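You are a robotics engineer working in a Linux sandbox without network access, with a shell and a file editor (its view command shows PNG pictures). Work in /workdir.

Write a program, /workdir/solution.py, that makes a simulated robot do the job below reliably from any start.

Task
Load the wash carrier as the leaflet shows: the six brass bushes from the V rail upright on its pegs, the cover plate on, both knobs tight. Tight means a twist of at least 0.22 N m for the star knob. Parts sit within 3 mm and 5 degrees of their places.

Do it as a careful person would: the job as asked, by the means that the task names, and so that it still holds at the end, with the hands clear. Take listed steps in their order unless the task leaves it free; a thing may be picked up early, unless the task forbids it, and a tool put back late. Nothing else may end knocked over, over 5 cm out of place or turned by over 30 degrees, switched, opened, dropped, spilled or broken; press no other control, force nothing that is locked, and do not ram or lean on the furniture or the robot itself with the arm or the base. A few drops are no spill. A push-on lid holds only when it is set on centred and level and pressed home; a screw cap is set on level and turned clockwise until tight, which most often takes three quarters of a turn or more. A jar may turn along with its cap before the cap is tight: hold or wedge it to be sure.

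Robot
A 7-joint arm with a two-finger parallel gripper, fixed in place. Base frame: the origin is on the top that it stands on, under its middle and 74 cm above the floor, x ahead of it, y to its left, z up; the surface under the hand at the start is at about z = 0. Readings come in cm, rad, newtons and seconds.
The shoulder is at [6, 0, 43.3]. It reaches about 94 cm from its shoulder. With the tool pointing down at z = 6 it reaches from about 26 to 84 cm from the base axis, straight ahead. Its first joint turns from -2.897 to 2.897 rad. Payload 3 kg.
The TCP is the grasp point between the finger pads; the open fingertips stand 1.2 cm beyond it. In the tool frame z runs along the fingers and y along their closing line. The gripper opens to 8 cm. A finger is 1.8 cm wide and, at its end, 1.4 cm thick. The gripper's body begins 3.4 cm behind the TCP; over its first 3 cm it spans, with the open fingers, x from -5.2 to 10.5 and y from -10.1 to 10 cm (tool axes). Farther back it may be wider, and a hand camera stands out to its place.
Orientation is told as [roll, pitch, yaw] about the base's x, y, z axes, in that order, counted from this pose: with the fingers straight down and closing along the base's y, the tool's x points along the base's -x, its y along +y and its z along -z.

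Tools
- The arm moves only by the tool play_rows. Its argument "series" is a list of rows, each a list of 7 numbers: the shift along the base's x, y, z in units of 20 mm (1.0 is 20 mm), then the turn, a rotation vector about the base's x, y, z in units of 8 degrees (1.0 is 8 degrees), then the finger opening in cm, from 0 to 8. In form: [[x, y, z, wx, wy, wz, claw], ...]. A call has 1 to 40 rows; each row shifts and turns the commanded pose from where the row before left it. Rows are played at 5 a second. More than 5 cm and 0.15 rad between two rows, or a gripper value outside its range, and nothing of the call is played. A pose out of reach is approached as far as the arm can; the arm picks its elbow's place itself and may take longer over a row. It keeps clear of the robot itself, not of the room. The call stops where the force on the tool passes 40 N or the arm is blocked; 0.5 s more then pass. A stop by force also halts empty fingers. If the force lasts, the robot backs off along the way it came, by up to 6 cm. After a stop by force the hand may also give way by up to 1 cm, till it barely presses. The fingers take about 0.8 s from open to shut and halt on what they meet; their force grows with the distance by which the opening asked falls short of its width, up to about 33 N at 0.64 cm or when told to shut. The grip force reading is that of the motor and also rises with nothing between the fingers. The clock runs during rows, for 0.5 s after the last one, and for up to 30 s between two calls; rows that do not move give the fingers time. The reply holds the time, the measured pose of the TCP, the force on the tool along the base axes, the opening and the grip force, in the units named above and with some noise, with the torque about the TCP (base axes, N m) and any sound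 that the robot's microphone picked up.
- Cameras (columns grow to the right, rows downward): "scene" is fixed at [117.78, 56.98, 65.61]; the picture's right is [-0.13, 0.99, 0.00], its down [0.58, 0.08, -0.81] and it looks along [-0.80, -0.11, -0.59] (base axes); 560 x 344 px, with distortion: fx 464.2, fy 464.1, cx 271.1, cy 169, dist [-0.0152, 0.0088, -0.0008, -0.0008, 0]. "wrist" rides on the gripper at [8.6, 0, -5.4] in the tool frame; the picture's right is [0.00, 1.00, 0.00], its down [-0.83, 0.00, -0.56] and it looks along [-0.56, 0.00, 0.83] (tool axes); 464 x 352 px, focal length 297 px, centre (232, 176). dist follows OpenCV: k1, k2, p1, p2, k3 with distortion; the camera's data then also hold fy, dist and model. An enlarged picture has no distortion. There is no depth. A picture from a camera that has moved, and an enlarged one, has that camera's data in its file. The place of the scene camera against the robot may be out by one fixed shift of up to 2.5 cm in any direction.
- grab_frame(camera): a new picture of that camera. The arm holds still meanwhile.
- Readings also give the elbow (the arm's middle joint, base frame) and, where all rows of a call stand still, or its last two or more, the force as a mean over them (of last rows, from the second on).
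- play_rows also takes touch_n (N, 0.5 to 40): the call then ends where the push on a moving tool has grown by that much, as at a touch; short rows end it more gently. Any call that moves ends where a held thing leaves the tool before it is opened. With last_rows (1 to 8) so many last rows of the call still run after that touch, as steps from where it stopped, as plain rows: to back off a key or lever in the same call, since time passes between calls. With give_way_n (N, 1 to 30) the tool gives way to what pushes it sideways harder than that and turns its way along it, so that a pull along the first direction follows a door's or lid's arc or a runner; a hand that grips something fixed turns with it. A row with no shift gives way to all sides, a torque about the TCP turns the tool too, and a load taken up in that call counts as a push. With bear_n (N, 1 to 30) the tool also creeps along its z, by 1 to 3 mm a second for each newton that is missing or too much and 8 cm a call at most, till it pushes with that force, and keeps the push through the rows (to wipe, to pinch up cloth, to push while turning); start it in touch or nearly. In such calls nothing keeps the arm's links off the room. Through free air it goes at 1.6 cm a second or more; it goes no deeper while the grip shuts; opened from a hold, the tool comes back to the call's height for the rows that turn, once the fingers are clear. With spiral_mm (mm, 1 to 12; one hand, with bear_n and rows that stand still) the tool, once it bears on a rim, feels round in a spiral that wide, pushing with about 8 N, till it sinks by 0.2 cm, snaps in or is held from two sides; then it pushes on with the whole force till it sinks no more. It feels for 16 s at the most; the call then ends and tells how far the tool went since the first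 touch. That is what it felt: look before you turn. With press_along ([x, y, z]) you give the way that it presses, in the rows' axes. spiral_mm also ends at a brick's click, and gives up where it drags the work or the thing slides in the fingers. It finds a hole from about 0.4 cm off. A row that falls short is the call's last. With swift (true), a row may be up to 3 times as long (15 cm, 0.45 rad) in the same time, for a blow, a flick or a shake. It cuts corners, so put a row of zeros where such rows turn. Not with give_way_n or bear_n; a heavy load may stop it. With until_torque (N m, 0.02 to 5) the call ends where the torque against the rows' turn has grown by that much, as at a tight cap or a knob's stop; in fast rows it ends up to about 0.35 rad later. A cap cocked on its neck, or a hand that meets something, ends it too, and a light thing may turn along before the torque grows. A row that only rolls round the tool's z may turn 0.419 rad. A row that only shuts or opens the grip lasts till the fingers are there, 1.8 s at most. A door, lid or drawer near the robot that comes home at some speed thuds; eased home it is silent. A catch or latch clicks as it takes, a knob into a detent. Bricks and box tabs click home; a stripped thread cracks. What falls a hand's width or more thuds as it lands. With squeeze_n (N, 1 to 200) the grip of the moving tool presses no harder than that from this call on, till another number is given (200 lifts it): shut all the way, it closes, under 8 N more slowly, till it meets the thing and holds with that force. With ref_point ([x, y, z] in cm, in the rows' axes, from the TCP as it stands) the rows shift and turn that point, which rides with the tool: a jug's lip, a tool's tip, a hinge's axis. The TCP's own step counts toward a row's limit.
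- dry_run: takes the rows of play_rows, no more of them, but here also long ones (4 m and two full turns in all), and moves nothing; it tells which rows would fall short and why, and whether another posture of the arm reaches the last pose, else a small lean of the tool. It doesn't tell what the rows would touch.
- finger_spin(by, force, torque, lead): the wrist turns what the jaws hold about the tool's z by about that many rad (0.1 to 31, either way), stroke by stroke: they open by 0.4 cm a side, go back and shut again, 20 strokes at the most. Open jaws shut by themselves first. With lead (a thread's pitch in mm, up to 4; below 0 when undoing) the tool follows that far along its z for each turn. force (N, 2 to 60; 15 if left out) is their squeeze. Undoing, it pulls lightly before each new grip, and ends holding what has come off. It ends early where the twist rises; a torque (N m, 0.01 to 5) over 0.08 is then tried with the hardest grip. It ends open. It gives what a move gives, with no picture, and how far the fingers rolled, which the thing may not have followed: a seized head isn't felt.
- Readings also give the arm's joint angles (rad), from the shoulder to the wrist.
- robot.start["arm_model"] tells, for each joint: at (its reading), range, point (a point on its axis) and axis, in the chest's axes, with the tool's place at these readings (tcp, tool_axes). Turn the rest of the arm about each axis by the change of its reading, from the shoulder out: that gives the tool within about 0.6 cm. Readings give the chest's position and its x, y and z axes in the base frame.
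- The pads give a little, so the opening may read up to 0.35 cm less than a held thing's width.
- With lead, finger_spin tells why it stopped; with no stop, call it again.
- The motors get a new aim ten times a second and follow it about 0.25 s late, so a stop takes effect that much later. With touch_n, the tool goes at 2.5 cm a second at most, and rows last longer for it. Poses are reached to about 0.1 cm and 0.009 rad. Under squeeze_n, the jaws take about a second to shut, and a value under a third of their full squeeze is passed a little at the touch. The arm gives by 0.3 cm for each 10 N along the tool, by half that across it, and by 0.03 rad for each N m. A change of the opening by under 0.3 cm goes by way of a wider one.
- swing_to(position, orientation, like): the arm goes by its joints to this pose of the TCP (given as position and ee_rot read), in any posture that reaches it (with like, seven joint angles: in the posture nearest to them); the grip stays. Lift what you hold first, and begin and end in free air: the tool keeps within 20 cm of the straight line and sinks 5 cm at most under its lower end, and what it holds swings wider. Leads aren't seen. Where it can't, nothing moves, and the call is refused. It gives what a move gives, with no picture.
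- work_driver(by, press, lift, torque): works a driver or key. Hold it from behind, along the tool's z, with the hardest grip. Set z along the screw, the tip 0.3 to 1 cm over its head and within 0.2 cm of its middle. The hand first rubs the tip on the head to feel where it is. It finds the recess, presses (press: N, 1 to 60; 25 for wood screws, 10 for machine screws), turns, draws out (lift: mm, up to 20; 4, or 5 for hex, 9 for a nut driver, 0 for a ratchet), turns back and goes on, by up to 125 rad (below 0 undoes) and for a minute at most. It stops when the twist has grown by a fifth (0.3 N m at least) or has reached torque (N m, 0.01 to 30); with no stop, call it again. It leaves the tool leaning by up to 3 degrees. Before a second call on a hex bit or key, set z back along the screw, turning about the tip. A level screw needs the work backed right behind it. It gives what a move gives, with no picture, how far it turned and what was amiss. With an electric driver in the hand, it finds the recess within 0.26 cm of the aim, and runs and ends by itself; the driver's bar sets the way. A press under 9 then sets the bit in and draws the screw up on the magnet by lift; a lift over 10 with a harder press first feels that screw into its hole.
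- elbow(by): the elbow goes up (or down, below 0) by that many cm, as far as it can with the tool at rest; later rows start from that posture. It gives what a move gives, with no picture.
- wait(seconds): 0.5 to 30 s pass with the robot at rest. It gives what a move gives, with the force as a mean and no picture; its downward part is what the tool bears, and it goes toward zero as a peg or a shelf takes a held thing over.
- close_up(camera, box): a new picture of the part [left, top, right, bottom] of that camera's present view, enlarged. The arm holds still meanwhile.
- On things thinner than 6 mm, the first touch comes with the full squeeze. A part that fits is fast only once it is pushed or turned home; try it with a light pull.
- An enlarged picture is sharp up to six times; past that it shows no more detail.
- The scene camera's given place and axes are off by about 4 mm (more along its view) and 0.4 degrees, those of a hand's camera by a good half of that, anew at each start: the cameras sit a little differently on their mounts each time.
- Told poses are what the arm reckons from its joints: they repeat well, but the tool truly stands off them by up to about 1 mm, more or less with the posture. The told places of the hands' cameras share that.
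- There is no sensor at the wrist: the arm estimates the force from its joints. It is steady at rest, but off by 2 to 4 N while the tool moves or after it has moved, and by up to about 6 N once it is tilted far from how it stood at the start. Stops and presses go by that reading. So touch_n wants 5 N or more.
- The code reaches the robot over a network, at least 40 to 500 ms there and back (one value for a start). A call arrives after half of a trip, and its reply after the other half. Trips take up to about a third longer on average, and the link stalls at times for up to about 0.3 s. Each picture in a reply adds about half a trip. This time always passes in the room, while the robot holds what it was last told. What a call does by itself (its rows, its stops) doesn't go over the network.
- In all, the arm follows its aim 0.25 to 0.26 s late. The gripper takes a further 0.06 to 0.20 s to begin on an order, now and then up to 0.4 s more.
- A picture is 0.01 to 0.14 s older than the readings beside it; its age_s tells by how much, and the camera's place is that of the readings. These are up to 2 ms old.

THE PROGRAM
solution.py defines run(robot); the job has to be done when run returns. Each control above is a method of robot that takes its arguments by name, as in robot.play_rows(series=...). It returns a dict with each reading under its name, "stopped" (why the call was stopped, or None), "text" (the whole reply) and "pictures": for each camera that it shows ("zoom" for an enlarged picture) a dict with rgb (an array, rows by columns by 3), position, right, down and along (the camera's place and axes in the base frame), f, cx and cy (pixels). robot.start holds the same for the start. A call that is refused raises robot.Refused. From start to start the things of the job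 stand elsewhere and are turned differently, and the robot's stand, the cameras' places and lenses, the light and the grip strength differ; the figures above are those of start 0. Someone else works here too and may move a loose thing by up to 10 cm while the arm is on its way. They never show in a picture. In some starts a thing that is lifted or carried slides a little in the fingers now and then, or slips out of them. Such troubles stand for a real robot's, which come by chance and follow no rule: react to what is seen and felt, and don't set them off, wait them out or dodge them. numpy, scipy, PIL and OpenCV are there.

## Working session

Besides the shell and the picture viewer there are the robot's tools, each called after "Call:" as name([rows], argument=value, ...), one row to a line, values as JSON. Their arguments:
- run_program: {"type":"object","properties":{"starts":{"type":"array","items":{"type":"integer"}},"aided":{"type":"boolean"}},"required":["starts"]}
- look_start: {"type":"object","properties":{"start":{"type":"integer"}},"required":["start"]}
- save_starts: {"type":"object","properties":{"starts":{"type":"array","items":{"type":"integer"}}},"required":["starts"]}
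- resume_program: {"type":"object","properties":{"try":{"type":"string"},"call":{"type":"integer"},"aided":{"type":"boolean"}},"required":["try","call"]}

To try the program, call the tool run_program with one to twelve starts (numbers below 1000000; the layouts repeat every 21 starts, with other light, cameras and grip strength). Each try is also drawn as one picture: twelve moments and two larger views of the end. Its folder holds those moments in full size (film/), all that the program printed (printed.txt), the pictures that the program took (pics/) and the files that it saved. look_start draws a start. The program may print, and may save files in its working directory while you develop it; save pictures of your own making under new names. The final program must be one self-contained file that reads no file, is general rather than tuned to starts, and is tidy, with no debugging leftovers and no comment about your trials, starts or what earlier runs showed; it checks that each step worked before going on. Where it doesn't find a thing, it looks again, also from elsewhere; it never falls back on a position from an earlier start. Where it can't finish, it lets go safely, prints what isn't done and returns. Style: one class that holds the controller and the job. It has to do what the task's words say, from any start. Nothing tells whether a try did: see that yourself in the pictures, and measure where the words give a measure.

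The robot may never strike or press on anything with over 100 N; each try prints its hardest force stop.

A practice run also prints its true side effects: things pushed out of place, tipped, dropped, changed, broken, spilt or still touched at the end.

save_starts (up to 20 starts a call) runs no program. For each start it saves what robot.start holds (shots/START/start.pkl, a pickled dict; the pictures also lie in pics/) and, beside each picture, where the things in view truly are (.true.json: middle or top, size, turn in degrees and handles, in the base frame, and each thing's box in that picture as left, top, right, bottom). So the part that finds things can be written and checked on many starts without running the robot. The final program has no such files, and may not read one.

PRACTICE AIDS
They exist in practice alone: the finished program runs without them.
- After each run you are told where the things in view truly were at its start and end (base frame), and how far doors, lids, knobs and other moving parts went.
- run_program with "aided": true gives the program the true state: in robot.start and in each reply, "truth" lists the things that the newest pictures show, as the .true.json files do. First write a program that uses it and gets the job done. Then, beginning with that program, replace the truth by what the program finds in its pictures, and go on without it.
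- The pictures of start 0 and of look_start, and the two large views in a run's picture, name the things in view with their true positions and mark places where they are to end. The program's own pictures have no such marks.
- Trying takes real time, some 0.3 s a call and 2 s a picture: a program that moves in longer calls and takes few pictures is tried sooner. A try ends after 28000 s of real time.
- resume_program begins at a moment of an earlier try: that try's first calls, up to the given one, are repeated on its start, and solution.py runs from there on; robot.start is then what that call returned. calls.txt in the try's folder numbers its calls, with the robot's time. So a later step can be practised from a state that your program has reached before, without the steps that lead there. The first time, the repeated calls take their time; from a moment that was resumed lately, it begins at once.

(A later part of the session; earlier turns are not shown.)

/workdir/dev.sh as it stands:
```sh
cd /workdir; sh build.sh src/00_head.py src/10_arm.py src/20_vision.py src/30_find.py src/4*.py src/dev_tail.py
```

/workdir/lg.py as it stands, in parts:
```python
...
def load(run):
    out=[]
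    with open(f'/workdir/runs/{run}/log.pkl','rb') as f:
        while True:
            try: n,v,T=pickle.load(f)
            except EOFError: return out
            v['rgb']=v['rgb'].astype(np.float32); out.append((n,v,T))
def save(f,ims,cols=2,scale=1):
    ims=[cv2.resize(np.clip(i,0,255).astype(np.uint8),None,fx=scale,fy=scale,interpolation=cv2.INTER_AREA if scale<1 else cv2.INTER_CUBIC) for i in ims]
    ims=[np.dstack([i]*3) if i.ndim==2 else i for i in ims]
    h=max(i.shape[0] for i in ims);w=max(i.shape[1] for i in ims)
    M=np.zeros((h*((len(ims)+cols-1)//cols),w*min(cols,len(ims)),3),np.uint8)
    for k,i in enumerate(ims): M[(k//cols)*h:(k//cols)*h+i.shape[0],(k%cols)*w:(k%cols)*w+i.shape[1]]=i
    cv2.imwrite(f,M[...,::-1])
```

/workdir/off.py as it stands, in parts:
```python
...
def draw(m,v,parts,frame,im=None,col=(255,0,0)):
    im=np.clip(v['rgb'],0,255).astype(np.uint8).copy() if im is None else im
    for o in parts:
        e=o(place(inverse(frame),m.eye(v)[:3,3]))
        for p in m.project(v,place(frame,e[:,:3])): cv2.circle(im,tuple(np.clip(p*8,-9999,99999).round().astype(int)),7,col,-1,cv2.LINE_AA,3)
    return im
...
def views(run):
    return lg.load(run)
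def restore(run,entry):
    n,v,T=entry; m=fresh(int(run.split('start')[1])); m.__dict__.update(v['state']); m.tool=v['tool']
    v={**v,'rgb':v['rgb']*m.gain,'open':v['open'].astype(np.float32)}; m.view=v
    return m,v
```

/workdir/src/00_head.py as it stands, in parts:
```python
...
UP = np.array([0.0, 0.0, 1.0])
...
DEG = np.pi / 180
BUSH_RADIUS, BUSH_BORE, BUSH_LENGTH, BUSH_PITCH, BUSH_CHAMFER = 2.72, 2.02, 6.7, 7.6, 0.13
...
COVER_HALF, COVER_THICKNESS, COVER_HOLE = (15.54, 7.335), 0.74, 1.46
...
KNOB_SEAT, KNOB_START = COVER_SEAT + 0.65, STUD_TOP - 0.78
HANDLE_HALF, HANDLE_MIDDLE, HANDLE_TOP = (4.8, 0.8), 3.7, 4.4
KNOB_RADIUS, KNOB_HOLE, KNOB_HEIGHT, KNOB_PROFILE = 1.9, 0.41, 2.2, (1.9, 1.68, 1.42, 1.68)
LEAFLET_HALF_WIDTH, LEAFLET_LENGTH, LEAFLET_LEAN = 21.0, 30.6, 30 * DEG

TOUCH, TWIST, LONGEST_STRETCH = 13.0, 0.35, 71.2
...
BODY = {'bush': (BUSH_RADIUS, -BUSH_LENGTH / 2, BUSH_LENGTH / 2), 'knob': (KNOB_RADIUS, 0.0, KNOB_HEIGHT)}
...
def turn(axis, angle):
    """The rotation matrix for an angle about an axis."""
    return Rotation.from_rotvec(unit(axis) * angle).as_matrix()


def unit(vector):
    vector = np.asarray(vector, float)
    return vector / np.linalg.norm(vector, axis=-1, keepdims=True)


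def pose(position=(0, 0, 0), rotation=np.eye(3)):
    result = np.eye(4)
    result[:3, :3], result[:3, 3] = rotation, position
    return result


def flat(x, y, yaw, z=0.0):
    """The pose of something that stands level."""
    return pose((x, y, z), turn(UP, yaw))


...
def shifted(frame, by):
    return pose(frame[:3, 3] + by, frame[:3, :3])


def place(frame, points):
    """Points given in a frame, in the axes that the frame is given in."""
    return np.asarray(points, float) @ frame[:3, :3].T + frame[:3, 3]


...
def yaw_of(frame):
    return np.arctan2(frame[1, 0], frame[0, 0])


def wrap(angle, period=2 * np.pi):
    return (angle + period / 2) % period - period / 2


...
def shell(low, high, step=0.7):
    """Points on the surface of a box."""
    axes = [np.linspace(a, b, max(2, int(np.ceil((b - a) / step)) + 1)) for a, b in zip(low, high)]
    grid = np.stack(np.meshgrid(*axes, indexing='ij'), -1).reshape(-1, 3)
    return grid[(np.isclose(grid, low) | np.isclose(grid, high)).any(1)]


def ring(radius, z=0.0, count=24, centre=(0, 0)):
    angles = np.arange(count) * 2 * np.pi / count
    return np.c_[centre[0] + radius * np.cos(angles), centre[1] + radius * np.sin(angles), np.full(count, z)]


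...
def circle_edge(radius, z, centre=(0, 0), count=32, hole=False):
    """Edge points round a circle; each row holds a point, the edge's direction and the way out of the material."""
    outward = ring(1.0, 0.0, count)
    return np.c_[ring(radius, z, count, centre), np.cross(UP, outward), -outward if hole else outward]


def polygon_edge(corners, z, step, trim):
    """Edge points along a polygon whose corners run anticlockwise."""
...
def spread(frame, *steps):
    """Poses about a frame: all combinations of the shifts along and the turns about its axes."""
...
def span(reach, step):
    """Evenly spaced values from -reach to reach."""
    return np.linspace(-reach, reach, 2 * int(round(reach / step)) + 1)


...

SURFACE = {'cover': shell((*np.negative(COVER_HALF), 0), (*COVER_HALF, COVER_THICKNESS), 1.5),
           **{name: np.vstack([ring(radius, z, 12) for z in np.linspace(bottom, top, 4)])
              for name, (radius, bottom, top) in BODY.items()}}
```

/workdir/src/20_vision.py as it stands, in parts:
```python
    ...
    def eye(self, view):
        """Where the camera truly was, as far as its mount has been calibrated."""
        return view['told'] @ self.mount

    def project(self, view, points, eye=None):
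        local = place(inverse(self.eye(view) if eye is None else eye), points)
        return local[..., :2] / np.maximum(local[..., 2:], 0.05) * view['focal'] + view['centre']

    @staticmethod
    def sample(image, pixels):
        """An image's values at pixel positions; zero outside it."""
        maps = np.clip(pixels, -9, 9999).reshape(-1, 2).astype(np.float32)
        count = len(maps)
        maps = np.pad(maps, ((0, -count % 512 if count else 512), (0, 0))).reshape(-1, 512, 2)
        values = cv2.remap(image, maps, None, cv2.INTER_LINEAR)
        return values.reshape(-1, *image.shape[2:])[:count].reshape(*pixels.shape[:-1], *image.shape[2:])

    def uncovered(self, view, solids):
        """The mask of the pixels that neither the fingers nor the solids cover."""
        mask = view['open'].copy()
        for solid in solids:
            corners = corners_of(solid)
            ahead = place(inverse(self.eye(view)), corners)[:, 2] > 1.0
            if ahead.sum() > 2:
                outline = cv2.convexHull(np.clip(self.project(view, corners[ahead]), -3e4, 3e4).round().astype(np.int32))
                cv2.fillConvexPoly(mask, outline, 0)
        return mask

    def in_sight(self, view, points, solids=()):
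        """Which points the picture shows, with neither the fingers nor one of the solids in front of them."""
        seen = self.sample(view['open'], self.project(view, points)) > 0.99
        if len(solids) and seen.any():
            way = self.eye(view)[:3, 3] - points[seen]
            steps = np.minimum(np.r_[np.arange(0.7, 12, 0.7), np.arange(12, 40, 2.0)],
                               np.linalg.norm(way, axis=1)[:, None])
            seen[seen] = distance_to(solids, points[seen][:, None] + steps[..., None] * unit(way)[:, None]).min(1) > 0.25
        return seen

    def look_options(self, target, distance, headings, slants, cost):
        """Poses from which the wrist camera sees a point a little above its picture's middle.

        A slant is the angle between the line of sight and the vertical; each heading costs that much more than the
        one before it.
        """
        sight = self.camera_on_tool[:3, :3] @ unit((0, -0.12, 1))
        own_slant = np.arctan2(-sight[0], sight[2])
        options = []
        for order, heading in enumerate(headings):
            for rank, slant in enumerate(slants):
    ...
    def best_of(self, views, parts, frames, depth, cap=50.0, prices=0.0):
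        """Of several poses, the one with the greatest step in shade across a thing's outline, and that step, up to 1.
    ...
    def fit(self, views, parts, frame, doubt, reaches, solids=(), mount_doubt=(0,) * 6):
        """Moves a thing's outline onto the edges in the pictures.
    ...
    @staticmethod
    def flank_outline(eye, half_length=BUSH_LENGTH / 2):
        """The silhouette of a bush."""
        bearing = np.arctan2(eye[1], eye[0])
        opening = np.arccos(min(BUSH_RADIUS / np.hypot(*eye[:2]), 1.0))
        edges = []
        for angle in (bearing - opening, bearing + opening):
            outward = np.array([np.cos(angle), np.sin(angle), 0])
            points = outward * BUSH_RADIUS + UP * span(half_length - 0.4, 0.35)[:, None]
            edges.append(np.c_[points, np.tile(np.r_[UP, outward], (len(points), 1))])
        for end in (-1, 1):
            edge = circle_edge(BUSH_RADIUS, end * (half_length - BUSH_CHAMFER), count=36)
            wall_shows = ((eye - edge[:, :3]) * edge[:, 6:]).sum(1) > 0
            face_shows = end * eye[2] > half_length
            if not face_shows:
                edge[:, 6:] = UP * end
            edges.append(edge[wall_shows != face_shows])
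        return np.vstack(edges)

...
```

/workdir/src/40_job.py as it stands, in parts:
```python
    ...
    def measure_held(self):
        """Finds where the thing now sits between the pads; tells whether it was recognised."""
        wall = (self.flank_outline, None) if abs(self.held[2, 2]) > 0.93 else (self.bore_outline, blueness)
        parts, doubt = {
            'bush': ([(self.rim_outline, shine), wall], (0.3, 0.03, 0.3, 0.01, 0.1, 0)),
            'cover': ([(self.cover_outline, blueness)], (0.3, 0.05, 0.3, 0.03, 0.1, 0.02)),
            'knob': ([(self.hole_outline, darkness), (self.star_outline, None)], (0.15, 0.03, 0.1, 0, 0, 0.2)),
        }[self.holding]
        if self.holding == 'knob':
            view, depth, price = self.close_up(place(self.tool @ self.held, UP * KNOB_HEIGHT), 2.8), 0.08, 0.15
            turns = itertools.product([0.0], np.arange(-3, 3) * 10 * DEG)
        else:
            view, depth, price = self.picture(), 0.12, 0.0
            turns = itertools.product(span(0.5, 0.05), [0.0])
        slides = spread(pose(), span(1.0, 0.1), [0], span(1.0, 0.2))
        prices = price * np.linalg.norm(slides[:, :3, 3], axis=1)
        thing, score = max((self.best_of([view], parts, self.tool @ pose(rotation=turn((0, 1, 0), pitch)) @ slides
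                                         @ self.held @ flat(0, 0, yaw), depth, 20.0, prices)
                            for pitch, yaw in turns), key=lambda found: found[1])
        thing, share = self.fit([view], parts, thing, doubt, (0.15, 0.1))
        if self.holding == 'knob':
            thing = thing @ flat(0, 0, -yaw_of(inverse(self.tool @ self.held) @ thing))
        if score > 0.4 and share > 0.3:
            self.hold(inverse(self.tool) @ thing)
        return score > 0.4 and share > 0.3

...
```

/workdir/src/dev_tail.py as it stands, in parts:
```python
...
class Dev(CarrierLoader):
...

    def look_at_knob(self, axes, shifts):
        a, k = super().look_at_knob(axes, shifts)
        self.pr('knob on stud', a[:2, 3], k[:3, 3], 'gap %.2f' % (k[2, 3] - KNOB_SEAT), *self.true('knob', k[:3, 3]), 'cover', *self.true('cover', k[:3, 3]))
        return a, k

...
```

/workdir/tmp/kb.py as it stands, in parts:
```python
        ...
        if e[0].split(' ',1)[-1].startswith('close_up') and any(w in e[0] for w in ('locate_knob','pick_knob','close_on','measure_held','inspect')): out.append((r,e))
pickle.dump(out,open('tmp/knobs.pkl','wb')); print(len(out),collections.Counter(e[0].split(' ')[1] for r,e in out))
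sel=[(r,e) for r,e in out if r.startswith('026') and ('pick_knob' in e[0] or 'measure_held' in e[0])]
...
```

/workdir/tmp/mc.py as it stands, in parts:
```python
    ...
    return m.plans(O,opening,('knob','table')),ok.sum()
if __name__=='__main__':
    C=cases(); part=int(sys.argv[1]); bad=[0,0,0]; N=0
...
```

View /workdir/tmp/s.png

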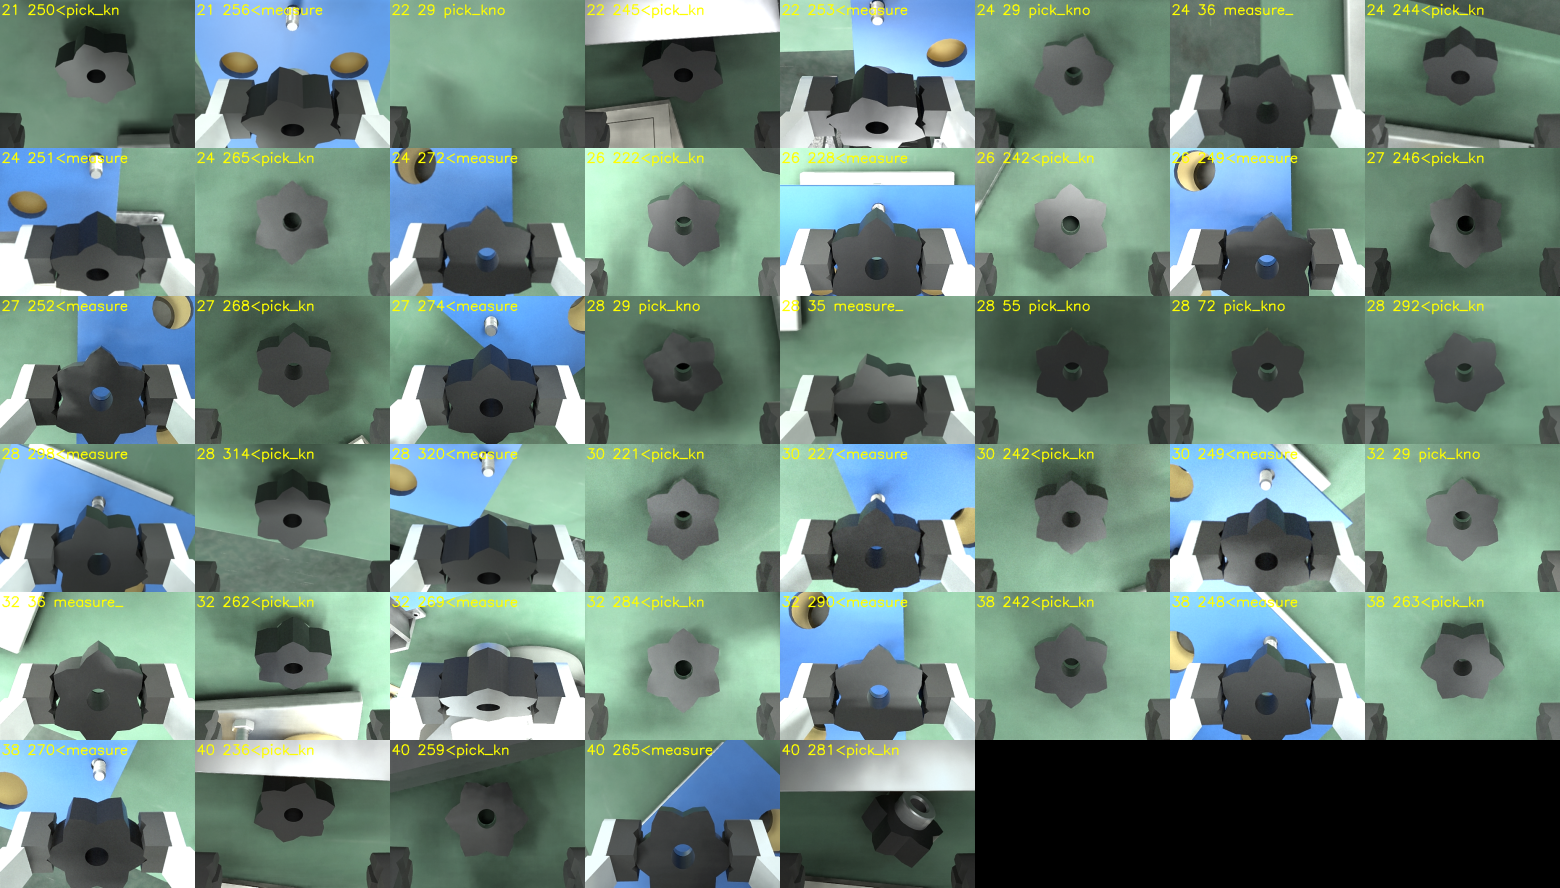

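```bash
cd /workdir && python - <<'E'
import re
def sub(f,a,b,n=1):
    s=open(f).read(); assert s.count(a)>=1,(f,a); open(f,'w').write(s.replace(a,b) if n==0 else s.replace(a,b,n))
H='src/00_head.py'
sub(H,"KNOB_RADIUS, KNOB_HOLE, KNOB_HEIGHT, KNOB_PROFILE = 1.9, 0.41, 2.2, (1.9, 1.68, 1.42, 1.68)\n",
"KNOB_RADIUS, KNOB_HOLE, KNOB_HEIGHT, KNOB_PROFILE = 1.9, 0.41, 2.2, (1.9, 1.68, 1.42, 1.68)\nHUB_RADIUS, HUB_LENGTH, STAR_MIDDLE = 0.92, 0.8, np.array([0.0, 0.0, 1.5])\n")
sub(H,"""SURFACE = {'cover': shell((*np.negative(COVER_HALF), 0), (*COVER_HALF, COVER_THICKNESS), 1.5),
           **{name: np.vstack([ring(radius, z, 12) for z in np.linspace(bottom, top, 4)])
              for name, (radius, bottom, top) in BODY.items()}}
""","""STAR = ring(1.0) * np.tile(KNOB_PROFILE, 6)[:, None]
SURFACE = {'cover': shell((*np.negative(COVER_HALF), 0), (*COVER_HALF, COVER_THICKNESS), 1.5),
           'bush': np.vstack([ring(BUSH_RADIUS, z, 12) for z in span(BUSH_LENGTH / 2, 1.7)]),
           'knob': np.vstack([ring(HUB_RADIUS, 0.0, 12), STAR[::2] + UP * HUB_LENGTH, STAR[::2] + UP * KNOB_HEIGHT])}


def resting(name, frame, floor=0.0):
    \"\"\"A thing's pose, raised or lowered till its lowest point is at the floor's height.\"\"\"
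    return shifted(frame, UP * (floor - place(frame, SURFACE[name])[:, 2].min()))
""")
V='src/20_vision.py'
s=open(V).read(); i=s.index("    @staticmethod\n    def flank_outline")
s=s[:i]+'''    @staticmethod
    def flank_outline(eye, half_length=BUSH_LENGTH / 2, radius=BUSH_RADIUS):
        """The silhouette of a bush, or of another cylinder."""
        bearing = np.arctan2(eye[1], eye[0])
        opening = np.arccos(min(radius / np.hypot(*eye[:2]), 1.0))
        edges = []
        for angle in (bearing - opening, bearing + opening):
            outward = np.array([np.cos(angle), np.sin(angle), 0])
            points = outward * radius + UP * span(half_length - 0.4, 0.35)[:, None]
            edges.append(np.c_[points, np.tile(np.r_[UP, outward], (len(points), 1))])
        for end in (-1, 1):
            edge = circle_edge(radius, end * (half_length - BUSH_CHAMFER), count=36)
            wall_shows = ((eye - edge[:, :3]) * edge[:, 6:]).sum(1) > 0
            face_shows = end * eye[2] > half_length
            if not face_shows:
                edge[:, 6:] = UP * end
            edges.append(edge[wall_shows != face_shows])
        return np.vstack(edges)

    @staticmethod
    def prism_outline(eye, corners, bottom, top):
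        """The edges that show of an upright prism: round its ends, and along its sides where it ends to the eye."""
        edges = []
        for z, face_shows in ((top, eye[2] > top), (bottom, eye[2] < bottom)):
            edge = polygon_edge(corners[:, :2], z, 9, 0.25 * np.linalg.norm(corners[1] - corners[0]))
            edges.append(edge[face_shows | ((unit(eye - edge[:, :3]) * edge[:, 6:]).sum(1) > 0.25)])
        sideways = corners @ np.cross(UP, eye)
        if abs(unit(eye)[2]) < 0.9:
            points = np.linspace(UP * bottom, UP * top, 10)[1:-1, None] + corners[[sideways.argmin(), sideways.argmax()]]
            edges.append(np.c_[points.reshape(-1, 3), np.tile(np.r_[UP, UP], (16, 1))])
        edge = np.vstack(edges)
        edge[:, 6:] = unit(np.cross(edge[:, 3:6], eye - edge[:, :3]))
        return edge

    def star_outline(self, eye):
        """A knob's star; its points lie on the knob's x."""
        return self.prism_outline(eye, STAR, HUB_LENGTH, KNOB_HEIGHT)

    def hub_outline(self, eye):
        """The mouth of a knob's hole and what the star leaves to be seen of its hub."""
        hub = self.prism_outline(eye, ring(HUB_RADIUS, count=16), 0.0, HUB_LENGTH)
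        hub = hub[hub[:, 2] < HUB_LENGTH]
        if eye[2] > HUB_LENGTH:
            way = eye - hub[:, :3]
            at_star = hub[:, :3] + way * (HUB_LENGTH - hub[:, 2:3]) / way[:, 2:]
            hub = hub[np.hypot(*at_star[:, :2].T) > KNOB_RADIUS]
        if abs(unit(eye)[2]) < 0.25:
            return hub
        return np.vstack([hub, circle_edge(KNOB_HOLE, KNOB_HEIGHT * (eye[2] > 0), count=24)])
'''
s=s.replace("def flank_outline(eye, half_length=BUSH_LENGTH / 2, radius=BUSH_RADIUS):\n        \"\"\"The silhouette of a bush, or of another cylinder.\"\"\"","def flank_outline(eye, half_length=BUSH_LENGTH / 2):\n        \"\"\"The silhouette of a bush.\"\"\"").replace("min(radius / np.hypot","min(BUSH_RADIUS / np.hypot").replace("outward * radius + UP * span(half","outward * BUSH_RADIUS + UP * span(half").replace("edge = circle_edge(radius, end * (half","edge = circle_edge(BUSH_RADIUS, end * (half")
s+='''
    @staticmethod
    def hole_outline(_eye):
        """The mouth of a knob's hole."""
        return circle_edge(KNOB_HOLE, KNOB_HEIGHT, count=24)

    @staticmethod
    def face_outline(_eye):
        """The edge of a knob's top face."""
        return polygon_edge(STAR[:, :2], KNOB_HEIGHT, 9, 0.14)
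'''
open(V,'w').write(s)
sub('src/40_job.py','self.star_outline','self.face_outline',0); sub('src/42_knob.py','self.star_outline','self.face_outline',0)
E
sh dev.sh; cat > tmp/kb2.py <<'E'
import sys; sys.path.insert(0,'/workdir')
from off import *
import pickle
def rests(spot,floor=0.0):
    for tilt in (0,47,90,180):
        for h in np.arange(0,360 if tilt%180 else 60,10)*DEG:
            yield tilt,resting('knob',flat(*spot[:2],h)@pose(rotation=turn((0,1,0),tilt*DEG))@flat(0,0,30*DEG)@pose(-STAR_MIDDLE),floor)
def rec(m,v,spot,reach,depth=0.15,cap=25.):
    parts=[(m.star_outline,None),(m.hub_outline,None)]
    sh=spread(pose(),span(reach,0.15),span(reach,0.15)); B={}
    for tilt,k in rests(spot):
        f,s=m.best_of([v],parts,sh@k,depth,cap)
        if s>B.get(tilt,(0,0))[1]: B[tilt]=(f,s)
    out={}
    for t,(f,s) in B.items():
        R=pose(f[:3,3]); 
        g,share=m.fit([v],parts,f,(0.2,0.2,0.1,0.03,0.03,0.15),(0.15,0.08))
        out[t]=(g,s,share)
    return out,parts
if __name__=='__main__':
  K=pickle.load(open('tmp/knobs.pkl','rb')); ims=[]
  for r,e in K:
    if not r.startswith('026') or 'measure' in e[0] or r[-2:] not in ('40','28','22','21'): continue
    m,v=restore(r,e); t=time.time(); spot=m.knobs[0][:3,3]
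    out,parts=rec(m,v,spot,2.0 if 'locate' in e[0] else 1.0)
    T=[t for t in e[2] or [] if 'knob' in t['name']]; T=min(T,key=lambda t:np.linalg.norm(t['centre']-spot)) if T else None
    b=max(out,key=lambda t:out[t][1])
    print(r[-2:],e[0][:20],{t:'%.2f/%.2f'%o[1:] for t,o in out.items()},b,place(out[b][0],(0,0,1.1)),T and (T['centre'],T.get('tilt')),'%.1fs'%(time.time()-t))
    if r[-2:]=='40': ims.append(draw(m,v,[p for p,_ in parts],out[b][0]))
  lg.save('tmp/s.png',ims[:12],4,0.8)
E
python tmp/kb2.py
```

```text
21 243 close_up<locate_ {0: '0.90/0.99', 47: '0.75/0.80', 90: '0.62/0.21', 180: '0.63/0.67'} 0 [27.74 18.    1.13] ([27.8, 18.0, 1.1], 0) 3.0s
21 250 close_up<pick_kn {0: '0.91/1.00', 47: '0.73/0.31', 90: '0.66/0.28', 180: '0.61/0.20'} 0 [27.77 17.99  1.27] ([27.8, 18.0, 1.1], 0) 1.8s
21 266 close_up<locate_ {0: '0.86/0.92', 47: '0.69/0.71', 90: '0.55/0.26', 180: '0.55/0.63'} 0 [20.98 23.14  1.1 ] ([21.0, 23.1, 1.1], 0) 2.6s
21 278 close_up<locate_ {0: '0.89/1.00', 47: '0.74/0.65', 90: '0.69/0.16', 180: '0.62/0.68'} 0 [20.96 23.14  1.11] ([21.0, 23.1, 1.1], 0) 2.8s
21 291 close_up<locate_ {0: '0.89/1.00', 47: '0.74/0.71', 90: '0.66/0.18', 180: '0.61/0.69'} 0 [20.97 23.13  1.11] ([21.0, 23.1, 1.1], 0) 4.0s
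21 304 close_up<locate_ {0: '0.87/0.99', 47: '0.72/0.60', 90: '0.65/0.24', 180: '0.59/0.67'} 0 [20.97 23.12  1.11] ([21.0, 23.1, 1.1], 0) 3.8s
21 317 close_up<locate_ {0: '0.88/1.00', 47: '0.73/0.55', 90: '0.68/0.15', 180: '0.60/0.67'} 0 [20.95 23.13  1.1 ] ([21.0, 23.1, 1.1], 0) 4.1s
22 24 close_up<locate_k {0: '0.95/1.00', 47: '0.85/0.74', 90: '0.75/0.28', 180: '0.69/0.68'} 0 [  9.57 -21.69   1.11] ([9.6, -21.7, 1.1], 0) 3.7s
22 29 close_up<pick_kno {0: '0.24/0.00', 47: '0.25/0.00', 90: '0.28/0.00', 180: '0.22/0.00'} 90 [  8.18 -22.62   1.65] ([12.6, -12.8, 1.1], 0) 1.7s
22 240 close_up<locate_ {0: '0.98/1.00', 47: '0.78/0.42', 90: '0.78/0.32', 180: '0.73/0.35'} 0 [ 27.17 -11.64   1.13] ([27.2, -11.6, 1.1], 0) 2.7s
22 245 close_up<pick_kn {0: '0.86/0.82', 47: '0.77/0.26', 90: '0.70/0.43', 180: '0.56/0.28'} 0 [ 27.05 -11.69   1.28] ([27.2, -11.6, 1.1], 0) 1.6s
22 264 close_up<locate_ {0: '0.97/0.96', 47: '0.78/0.35', 90: '0.77/0.47', 180: '0.68/0.58'} 0 [ 12.62 -12.77   1.21] ([12.6, -12.8, 1.1], 0) 3.2s
22 277 close_up<locate_ {0: '0.96/0.93', 47: '0.76/0.34', 90: '0.79/0.33', 180: '0.69/0.56'} 0 [ 12.6  -12.73   1.18] ([12.6, -12.8, 1.1], 0) 3.5s
22 291 close_up<locate_ {0: '0.97/0.95', 47: '0.80/0.36', 90: '0.78/0.37', 180: '0.71/0.57'} 0 [ 12.61 -12.77   1.2 ] ([12.6, -12.8, 1.1], 0) 3.8s
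22 305 close_up<locate_ {0: '0.97/0.95', 47: '0.78/0.32', 90: '0.79/0.41', 180: '0.68/0.57'} 0 [ 12.59 -12.79   1.21] ([12.6, -12.8, 1.1], 0) 4.0s
22 319 close_up<locate_ {0: '0.96/0.95', 47: '0.79/0.34', 90: '0.78/0.33', 180: '0.71/0.58'} 0 [ 12.63 -12.75   1.19] ([12.6, -12.8, 1.1], 0) 3.6s
28 24 close_up<locate_k {0: '0.83/0.94', 47: '0.74/0.59', 90: '0.60/0.14', 180: '0.55/0.62'} 0 [27.55 -6.43  1.09] ([27.5, -6.4, 1.1], 0) 2.7s
28 29 close_up<pick_kno {0: '0.85/0.93', 47: '0.72/0.29', 90: '0.57/0.17', 180: '0.53/0.50'} 0 [27.56 -6.51  1.19] ([27.5, -6.4, 1.1], 0) 1.8s
28 50 close_up<locate_k {0: '0.90/0.97', 47: '0.75/0.73', 90: '0.62/0.22', 180: '0.60/0.61'} 0 [25.83  5.1   1.1 ] ([25.8, 5.1, 1.1], 0) 3.0s
28 55 close_up<pick_kno {0: '0.71/0.85', 47: '0.68/0.55', 90: '0.56/0.20', 180: '0.41/0.43'} 0 [25.81  5.03  1.19] ([25.8, 5.1, 1.1], 0) 1.9s
28 67 close_up<locate_k {0: '0.91/1.00', 47: '0.75/0.77', 90: '0.63/0.21', 180: '0.61/0.64'} 0 [25.82  5.09  1.1 ] ([25.8, 5.1, 1.1], 0) 2.7s
28 72 close_up<pick_kno {0: '0.76/0.90', 47: '0.70/0.65', 90: '0.61/0.24', 180: '0.45/0.47'} 0 [25.82  5.02  1.2 ] ([25.8, 5.1, 1.1], 0) 1.7s
28 287 close_up<locate_ {0: '0.92/1.00', 47: '0.76/0.63', 90: '0.67/0.19', 180: '0.62/0.62'} 0 [25.81  5.12  1.1 ] ([25.8, 5.1, 1.1], 0) 2.7s
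28 292 close_up<pick_kn {0: '0.95/0.99', 47: '0.83/0.65', 90: '0.64/0.21', 180: '0.54/0.62'} 0 [25.79  5.16  1.18] ([25.8, 5.1, 1.1], 0) 1.5s
28 310 close_up<locate_ {0: '0.88/0.99', 47: '0.81/0.70', 90: '0.67/0.18', 180: '0.58/0.66'} 0 [ 70.09 -12.53   1.12] ([70.0, -12.5, 1.1], 0) 2.7s
28 314 close_up<pick_kn {0: '1.00/0.96', 47: '0.80/0.38', 90: '0.68/0.31', 180: '0.54/0.21'} 0 [ 70.08 -12.45   1.26] ([70.0, -12.5, 1.1], 0) 1.8s
40 231 close_up<locate_ {0: '0.88/0.97', 47: '0.71/0.43', 90: '0.71/0.33', 180: '0.62/0.68'} 0 [41.71 21.15  1.11] ([41.8, 21.1, 1.1], 0) 2.8s
40 236 close_up<pick_kn {0: '0.97/0.88', 47: '0.78/0.40', 90: '0.66/0.26', 180: '0.50/0.18'} 0 [41.77 21.05  1.31] ([41.8, 21.1, 1.1], 0) 1.6s
40 251 close_up<locate_ {0: '0.90/0.90', 47: '0.79/0.61', 90: '0.59/0.21', 180: '0.50/0.16'} 0 [16.36 10.02  1.21] ([16.4, 10.0, 1.1], 0) 3.1s
40 259 close_up<pick_kn {0: '0.79/0.79', 47: '0.67/0.36', 90: '0.50/0.24', 180: '0.53/0.56'} 0 [16.42  9.93  1.25] ([16.4, 10.0, 1.1], 0) 1.6s
40 277 close_up<locate_ {0: '0.71/0.28', 47: '0.83/0.40', 90: '0.96/0.98', 180: '0.68/0.28'} 90 [46.88 21.26  1.93] ([46.9, 21.2, 1.8], 90) 3.0s
40 281 close_up<pick_kn {0: '0.67/0.21', 47: '0.73/0.29', 90: '0.72/0.29', 180: '0.58/0.17'} 47 [47.6  20.42  1.55] ([46.9, 21.2, 1.8], 90) 1.8s
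40 295 close_up<locate_ {0: '0.66/0.28', 47: '0.71/0.39', 90: '0.88/0.84', 180: '0.61/0.17'} 90 [47.59 22.16  1.69] ([47.7, 22.1, 1.8], 90) 3.1s
40 298 close_up<locate_ {0: '0.68/0.29', 47: '0.69/0.31', 90: '0.88/0.87', 180: '0.62/0.13'} 90 [47.6  22.18  1.69] ([47.7, 22.1, 1.8], 90) 2.8s
40 321 close_up<locate_ {0: '0.41/0.18', 47: '0.53/0.17', 90: '0.48/0.25', 180: '0.35/0.17'} 47 [19.57 53.76  1.42] ([47.7, 22.1, 1.8], 90) 3.1s
40 333 close_up<locate_ {0: '0.55/0.19', 47: '0.56/0.14', 90: '0.62/0.30', 180: '0.44/0.16'} 90 [88.42 38.53  1.57] ([47.7, 22.1, 1.8], 90) 2.8s
```

View /workdir/tmp/s.png

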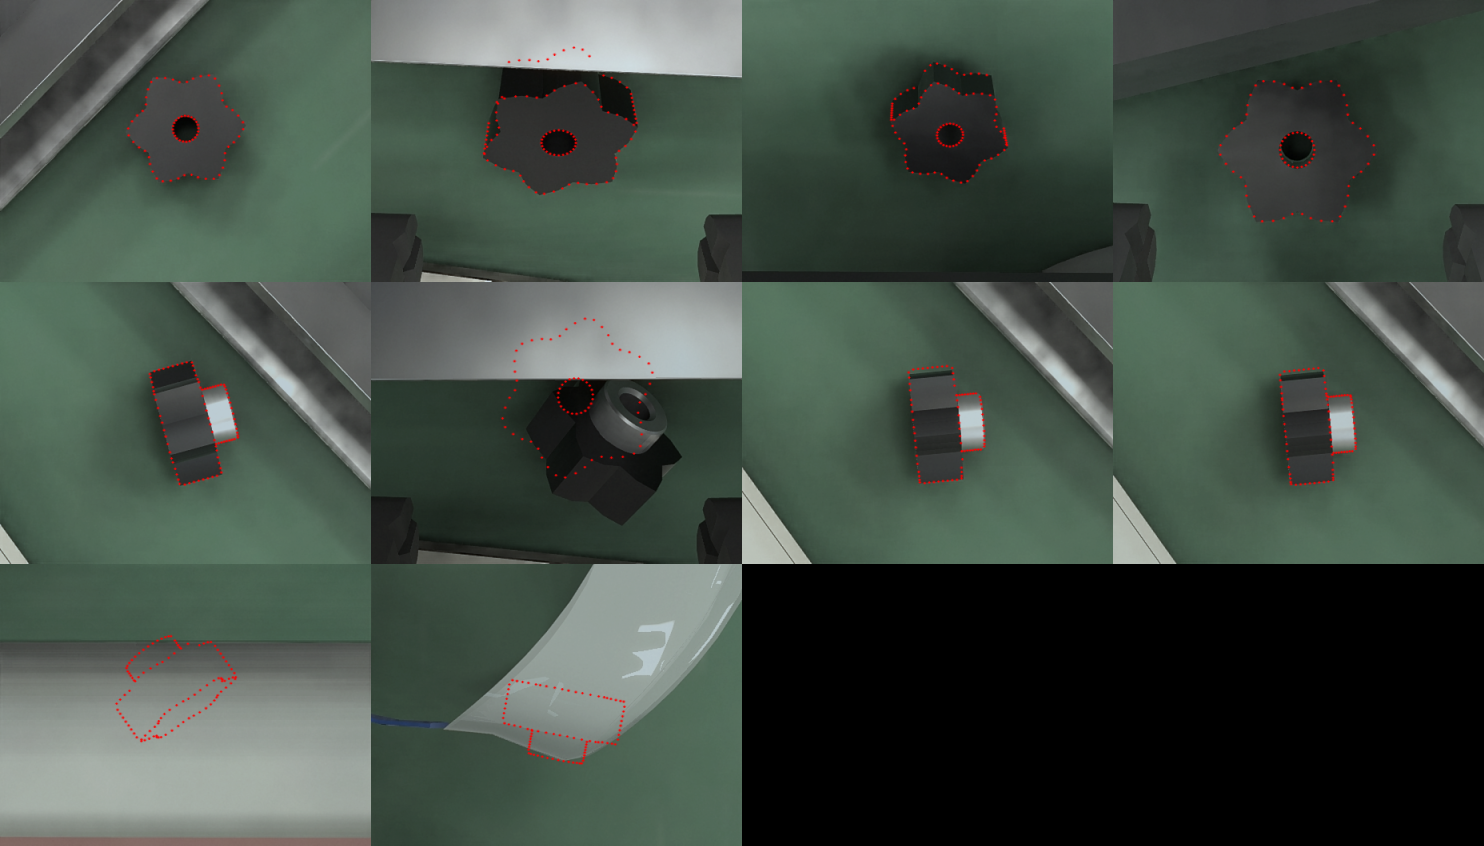

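```bash
cd /workdir && cat > tmp/kb3.py <<'E'
import sys; sys.path.insert(0,'/workdir')
from off import *
import pickle,glob,os
K=pickle.load(open('tmp/knobs.pkl','rb'))
def truth(e,spot):
    T=[t for t in e[2] or [] if 'knob' in t['name']]; return min(T,key=lambda t:np.linalg.norm(t['centre']-spot))
if sys.argv[1]=='held':
  for r,e in K:
    if not r.startswith('026') or 'measure' not in e[0]: continue
    m,v=restore(r,e); s=r[-2:]+' '+e[0][:4]+' lean %3.0f'%(np.arctan2(m.held[0,2],-m.held[2,2])/DEG)
    for parts in ([(m.hole_outline,darkness),(m.face_outline,None)],[(m.hub_outline,None),(m.star_outline,None)]):
        slides = spread(pose(), span(1.0, 0.1), [0], span(1.0, 0.2)); prices = 0.15 * np.linalg.norm(slides[:, :3, 3], axis=1)
        thing, score = max((m.best_of([v], parts, m.tool @ slides @ m.held @ flat(0, 0, yaw), 0.08, 20.0, prices) for yaw in np.arange(-3,3)*10*DEG), key=lambda found: found[1])
        thing, share = m.fit([v], parts, thing, (0.15, 0.03, 0.1, 0, 0, 0.2), (0.15, 0.1))
        c=place(thing,(0,0,1.1)); s+=' | %.2f %.2f %s'%(score,share,m.tool[:3,:3].T@(c-truth(e,c)['centre']))
    print(s)
else:
  E=[[],[]]
  for r in ('026_start24','026_start27','026_start30','026_start32'):
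    for e in views(r):
        if 'look_at_knob' not in e[0]: continue
        m,v=restore(r,e)
        if not m.stud_axes: continue
        ax=min(m.stud_axes.values(),key=lambda a:np.linalg.norm((m.carrier@a)[:2,3]-m.tool[:2,3]))
        k0=shifted(m.carrier@ax,UP*KNOB_START)
        if np.linalg.norm(k0[:2,3]-m.tool[:2,3])>1: continue
        shifts=([0], span(0.3, 0.06), span(0.72, 0.06) - 0.4); s=r[-2:]+' '+e[0][:4]
        for j,parts in enumerate(([(m.hole_outline,darkness),(m.face_outline,None)],[(m.hub_outline,None),(m.star_outline,None)])):
            knob, score = m.best_of([v], parts, spread(k0, *shifts, [0], [0], np.arange(-6, 6) * 5 * DEG), 0.1, 30)
            knob,share=m.fit([v], parts, knob, [0.5 * np.ptp(values) for values in shifts] + [0, 0, 0.2], (0.15, 0.08))
            c=place(knob,(0,0,1.1)); T=truth(e,c); s+=' | %.2f %.2f dz %.2f dyaw %.1f'%(score,share,c[2]-T['centre'][2],wrap(yaw_of(knob)/DEG-T['yaw'],60)); E[j].append(c[2]-T['centre'][2])
        print(s,T['centre'][2])
  print(np.mean(E,1),np.std(E,1))
E
(python tmp/kb3.py held > tmp/mc0.txt & python tmp/kb3.py stud > tmp/mc1.txt; wait); cat tmp/mc0.txt; awk 'NR%2==0' tmp/mc1.txt; tail -1 tmp/mc1.txt
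```

```text
21 256  lean   0 | 0.69 0.85 [-0.11  0.02 -0.14] | 0.79 0.92 [-0.06  0.02 -0.17]
22 253  lean  -0 | 0.90 0.80 [ 0.13  0.01 -0.21] | 0.90 0.84 [ 0.05 -0.   -0.17]
24 36 c lean  30 | 0.72 0.92 [ 0.02 -0.   -0.16] | 0.85 0.91 [ 0.04 -0.   -0.17]
24 251  lean   0 | 0.99 0.91 [ 0.02  0.06 -0.14] | 0.98 0.95 [-0.    0.06 -0.13]
24 272  lean  42 | 0.37 0.48 [ 0.11 -0.06 -0.16] | 0.73 0.74 [ 0.4  -0.04 -0.39]
26 228  lean  30 | 0.64 0.92 [ 0.12 -0.05 -0.19] | 0.67 0.93 [ 0.11 -0.05 -0.19]
26 249  lean  42 | 0.26 0.36 [-0.17  0.01 -0.13] | 0.65 0.89 [ 0.46 -0.01 -0.3 ]
27 252  lean  42 | 0.29 0.21 [0.3  0.09 0.45] | 0.86 0.87 [ 0.03  0.16 -0.19]
27 274  lean  16 | 0.76 0.94 [-0.02 -0.03 -0.16] | 0.80 0.95 [-0.01 -0.03 -0.17]
28 35 c lean  30 | 0.67 0.92 [ 0.08 -0.   -0.23] | 0.73 0.93 [ 0.08 -0.   -0.23]
28 298  lean  30 | 0.69 0.94 [ 0.1  -0.02 -0.21] | 0.78 0.93 [ 0.09 -0.02 -0.2 ]
28 320  lean  -0 | 0.66 0.94 [ 0.09  0.05 -0.2 ] | 0.75 0.94 [ 0.05  0.06 -0.18]
30 227  lean  30 | 0.72 0.81 [-0.03 -0.11 -0.14] | 0.73 0.80 [-0.02 -0.11 -0.15]
30 249  lean  15 | 0.80 0.91 [-0.08 -0.   -0.13] | 0.83 0.95 [-0.11 -0.   -0.11]
32 36 c lean  30 | 0.86 0.89 [-0.06  0.11 -0.21] | 0.82 0.94 [-0.05  0.12 -0.21]
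32 269  lean -15 | 0.97 0.98 [-0.04  0.05 -0.2 ] | 0.95 0.99 [-0.04  0.06 -0.2 ]
32 290  lean  42 | 0.28 0.27 [-0.02 -0.06 -0.45] | 0.79 0.91 [ 0.13  0.04 -0.18]
38 248  lean  30 | 0.81 0.86 [ 0.08  0.02 -0.13] | 0.88 0.90 [ 0.11  0.02 -0.14]
38 270  lean  15 | 0.78 0.72 [ 0.09 -0.01 -0.21] | 0.79 0.78 [ 0.05 -0.   -0.19]
40 265  lean  42 | 0.29 0.68 [ 0.2   0.04 -0.2 ] | 0.67 0.78 [ 0.24  0.05 -0.21]
24 291  | 1.00 0.99 dz 0.08 dyaw 0.2 | 1.00 0.99 dz 0.08 dyaw 0.1 10.2
24 303  | 1.00 0.97 dz -0.04 dyaw 0.4 | 1.00 0.99 dz -0.04 dyaw 0.1 10.6
24 319  | 1.00 0.99 dz 0.07 dyaw 0.4 | 1.00 0.98 dz 0.07 dyaw 0.1 9.9
24 331  | 1.00 0.96 dz 0.09 dyaw 0.4 | 1.00 0.98 dz 0.07 dyaw 0.4 9.8
24 347  | 0.97 0.92 dz -0.03 dyaw 0.7 | 0.99 0.96 dz -0.00 dyaw 0.6 9.8
24 359  | 1.00 0.97 dz 0.09 dyaw 0.4 | 1.00 0.97 dz 0.11 dyaw 0.4 9.9
24 376  | 1.00 0.97 dz 0.21 dyaw -0.2 | 1.00 0.98 dz 0.22 dyaw -0.5 9.8
24 387  | 1.00 0.92 dz -0.01 dyaw 0.1 | 0.99 0.98 dz -0.02 dyaw -0.0 9.8
24 399  | 1.00 0.97 dz 0.20 dyaw 0.3 | 1.00 0.98 dz 0.22 dyaw 0.6 9.8
27 286  | 1.00 0.99 dz -0.00 dyaw -0.4 | 0.97 0.99 dz 0.02 dyaw -0.5 10.6
27 302  | 1.00 0.97 dz 0.06 dyaw -0.4 | 1.00 0.98 dz 0.03 dyaw 0.0 9.9
27 314  | 1.00 1.00 dz 0.13 dyaw -0.3 | 0.99 0.98 dz 0.14 dyaw -0.4 10.2
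27 325  | 0.99 0.94 dz 0.11 dyaw -0.6 | 0.99 0.97 dz 0.11 dyaw -0.5 9.9
27 341  | 0.95 0.94 dz 0.06 dyaw -0.2 | 0.90 0.94 dz 0.04 dyaw -0.4 9.8
27 353  | 1.00 0.97 dz 0.08 dyaw -0.4 | 1.00 0.97 dz 0.06 dyaw -0.0 9.9
27 369  | 1.00 1.00 dz 0.09 dyaw -0.4 | 0.99 0.98 dz 0.09 dyaw -0.7 9.8
27 381  | 0.98 0.94 dz 0.07 dyaw -0.4 | 0.92 0.97 dz 0.08 dyaw -0.6 9.8
27 393  | 1.00 0.99 dz 0.04 dyaw -0.3 | 0.96 0.99 dz 0.06 dyaw -0.4 9.8
30 261  | 1.00 0.99 dz 0.04 dyaw -0.1 | 1.00 1.00 dz 0.04 dyaw 0.2 10.6
30 277  | 1.00 0.97 dz 0.03 dyaw -0.5 | 1.00 0.97 dz 0.03 dyaw -0.5 9.9
30 289  | 1.00 1.00 dz 0.12 dyaw -0.4 | 0.99 0.99 dz 0.11 dyaw -0.1 10.2
30 300  | 1.00 0.96 dz 0.09 dyaw -0.1 | 1.00 0.97 dz 0.09 dyaw -0.5 9.9
30 317  | 0.97 0.89 dz 0.08 dyaw -0.2 | 1.00 0.95 dz 0.08 dyaw -0.2 9.8
30 329  | 1.00 0.97 dz 0.09 dyaw 0.3 | 1.00 0.99 dz 0.09 dyaw 0.6 9.8
30 341  | 1.00 0.89 dz 0.03 dyaw -0.3 | 0.99 0.95 dz 0.04 dyaw -0.3 9.8
30 353  | 1.00 0.96 dz 0.06 dyaw 0.3 | 1.00 0.98 dz 0.05 dyaw 0.6 9.8
32 300  | 1.00 0.99 dz 0.06 dyaw 0.1 | 0.97 0.98 dz 0.08 dyaw 0.1 10.6
32 317  | 1.00 0.97 dz 0.09 dyaw -0.6 | 1.00 0.98 dz 0.08 dyaw -0.1 9.9
32 329  | 1.00 0.97 dz 0.04 dyaw 0.3 | 0.97 0.97 dz 0.11 dyaw 0.2 10.2
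32 341  | 1.00 0.96 dz 0.01 dyaw 0.2 | 1.00 0.94 dz 0.00 dyaw 0.7 10.0
32 359  | 0.98 0.90 dz -0.00 dyaw 0.1 | 1.00 0.93 dz -0.02 dyaw 0.7 9.8
32 375  | 1.00 0.93 dz 0.02 dyaw -0.3 | 0.97 0.98 dz 0.03 dyaw -0.5 9.8
32 387  | 1.00 0.96 dz 0.07 dyaw 0.4 | 0.96 0.98 dz 0.06 dyaw 0.4 9.8
32 398  | 1.00 0.93 dz 0.03 dyaw -0.2 | 0.98 0.98 dz 0.03 dyaw -0.5 9.8
32 410  | 0.99 0.90 dz 0.05 dyaw 0.3 | 0.96 0.98 dz 0.03 dyaw 0.3 9.8
[0.06 0.07] [0.05 0.05]
[0.06 0.07] [0.05 0.05]
```

```bash
cd /workdir && sed -i 's/prices = 0.15 \*/prices = 0.3 */; s/for parts in (\[(m.hole_outline,darkness),(m.face_outline,None)\],\[(m.hub_outline,None),(m.star_outline,None)\]):$/for parts in ([(m.hub_outline,None),(m.star_outline,None)],):/' tmp/kb3.py && python tmp/kb3.py held; python - <<'E'
import sys; sys.path.insert(0,'/workdir')
from off import *
import pickle
K=pickle.load(open('tmp/knobs.pkl','rb')); R=[];Hh=[]
for r,e in K:
    if not r.startswith('026') or 'locate' not in e[0] or r[-2:] in('40',): continue
    m,v=restore(r,e); spot=m.knobs[0][:3,3]
    parts=[(m.hub_outline,None),(m.star_outline,None)]
    k,s=m.best_of([v],parts,spread(m.knobs[0],span(2,.15),span(2,.15),[0],[0],[0],np.arange(-3,3)*10*DEG),0.15,25)
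    k,sh=m.fit([v],parts,k,(0.3,0.3,0,0,0,0.2),(0.15,0.08))
    if unit(m.eye(v)[:3,3]-k[:3,3])[2]<0.98: continue
    def radii(n,r0):
        a=np.arange(n)*2*np.pi/n; rr=np.arange(r0[0],r0[1],0.01)
        P=np.stack([np.cos(a)[:,None]*rr,np.sin(a)[:,None]*rr,np.full((n,len(rr)),2.2)],-1)
        c=m.sample(v['rgb'],m.project(v,place(k,P))); g=np.linalg.norm(ndimage.gaussian_filter1d(c,2,1,1),axis=2)
        return rr[g.argmax(1)]
    R.append(np.median(radii(72,(1.2,2.2)).reshape(6,12),0)); Hh.append(np.median(radii(24,(0.25,0.6))))
print(len(R),np.median(R,0),np.median(Hh))
E
```

```text
21 256  lean   0 | 0.78 0.92 [-0.06  0.02 -0.17]
22 253  lean  -0 | 0.88 0.84 [ 0.05 -0.   -0.17]
24 36 c lean  30 | 0.85 0.91 [ 0.04 -0.   -0.17]
24 251  lean   0 | 0.98 0.95 [-0.    0.06 -0.13]
24 272  lean  42 | 0.73 0.74 [ 0.4  -0.04 -0.39]
26 228  lean  30 | 0.65 0.93 [ 0.12 -0.05 -0.19]
26 249  lean  42 | 0.65 0.89 [ 0.46 -0.01 -0.3 ]
27 252  lean  42 | 0.86 0.87 [ 0.03  0.16 -0.19]
27 274  lean  16 | 0.80 0.95 [-0.01 -0.03 -0.17]
28 35 c lean  30 | 0.70 0.93 [ 0.08 -0.   -0.23]
28 298  lean  30 | 0.78 0.93 [ 0.09 -0.02 -0.2 ]
28 320  lean  -0 | 0.73 0.94 [ 0.04  0.06 -0.17]
30 227  lean  30 | 0.73 0.80 [-0.02 -0.11 -0.15]
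30 249  lean  15 | 0.79 0.95 [-0.11 -0.   -0.11]
32 36 c lean  30 | 0.82 0.94 [-0.05  0.12 -0.21]
32 269  lean -15 | 0.92 0.99 [-0.04  0.06 -0.2 ]
32 290  lean  42 | 0.78 0.91 [ 0.13  0.04 -0.18]
38 248  lean  30 | 0.85 0.88 [ 0.09  0.02 -0.13]
38 270  lean  15 | 0.76 0.78 [ 0.05 -0.   -0.19]
40 265  lean  42 | 0.67 0.72 [ 0.64  0.04 -0.44]
27 [1.91 1.82 1.74 1.67 1.57 1.48 1.43 1.48 1.57 1.67 1.74 1.82] 0.41000000000000014
```

```bash
cd /workdir && cat > tmp/a.py <<'E'
import sys; sys.path.insert(0,'/workdir')
from off import *
import pickle
K=pickle.load(open('tmp/knobs.pkl','rb')); ims=[]
for r,e in K:
    if (r[-2:],e[0][:3]) not in (('24','272'),('26','249'),('40','265')) or not r.startswith('026'): continue
    m,v=restore(r,e); parts=[(m.hub_outline,None),(m.star_outline,None)]
    sight=unit(m.held[:3,3]+m.held[:3,2]*2.2-m.camera_on_tool[:3,3]); ac=np.cross((0,1,0),sight); s=''
    for d in np.arange(-0.8,0.5,0.2):
        sl=np.array([pose(d*sight+a*ac) for a in span(0.5,0.04)])
        thing,score=max((m.best_of([v],parts,m.tool@sl@m.held@flat(0,0,yaw),0.08,20.) for yaw in np.arange(-6,6)*5*DEG),key=lambda f:f[1])
        s+=' %.1f:%.2f'%(d,score)
        if abs(d)<0.01 or abs(d+0.6)<0.01:
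            im=np.clip(v['rgb']*1.6*(0.6+0.4*v['open'][...,None]),0,255).astype(np.uint8); ims.append(draw(m,v,[p for p,_ in parts],thing,im))
    print(s)
lg.save('tmp/s.png',ims[0::2]+ims[1::2],3,1)
E
python tmp/a.py
```

```text
 -0.8:0.77 -0.6:0.78 -0.4:0.83 -0.2:0.83 -0.0:0.82 0.2:0.81 0.4:0.78
 -0.8:0.80 -0.6:0.83 -0.4:0.83 -0.2:0.83 -0.0:0.83 0.2:0.80 0.4:0.78
 -0.8:0.84 -0.6:0.85 -0.4:0.84 -0.2:0.79 -0.0:0.78 0.2:0.77 0.4:0.70
```

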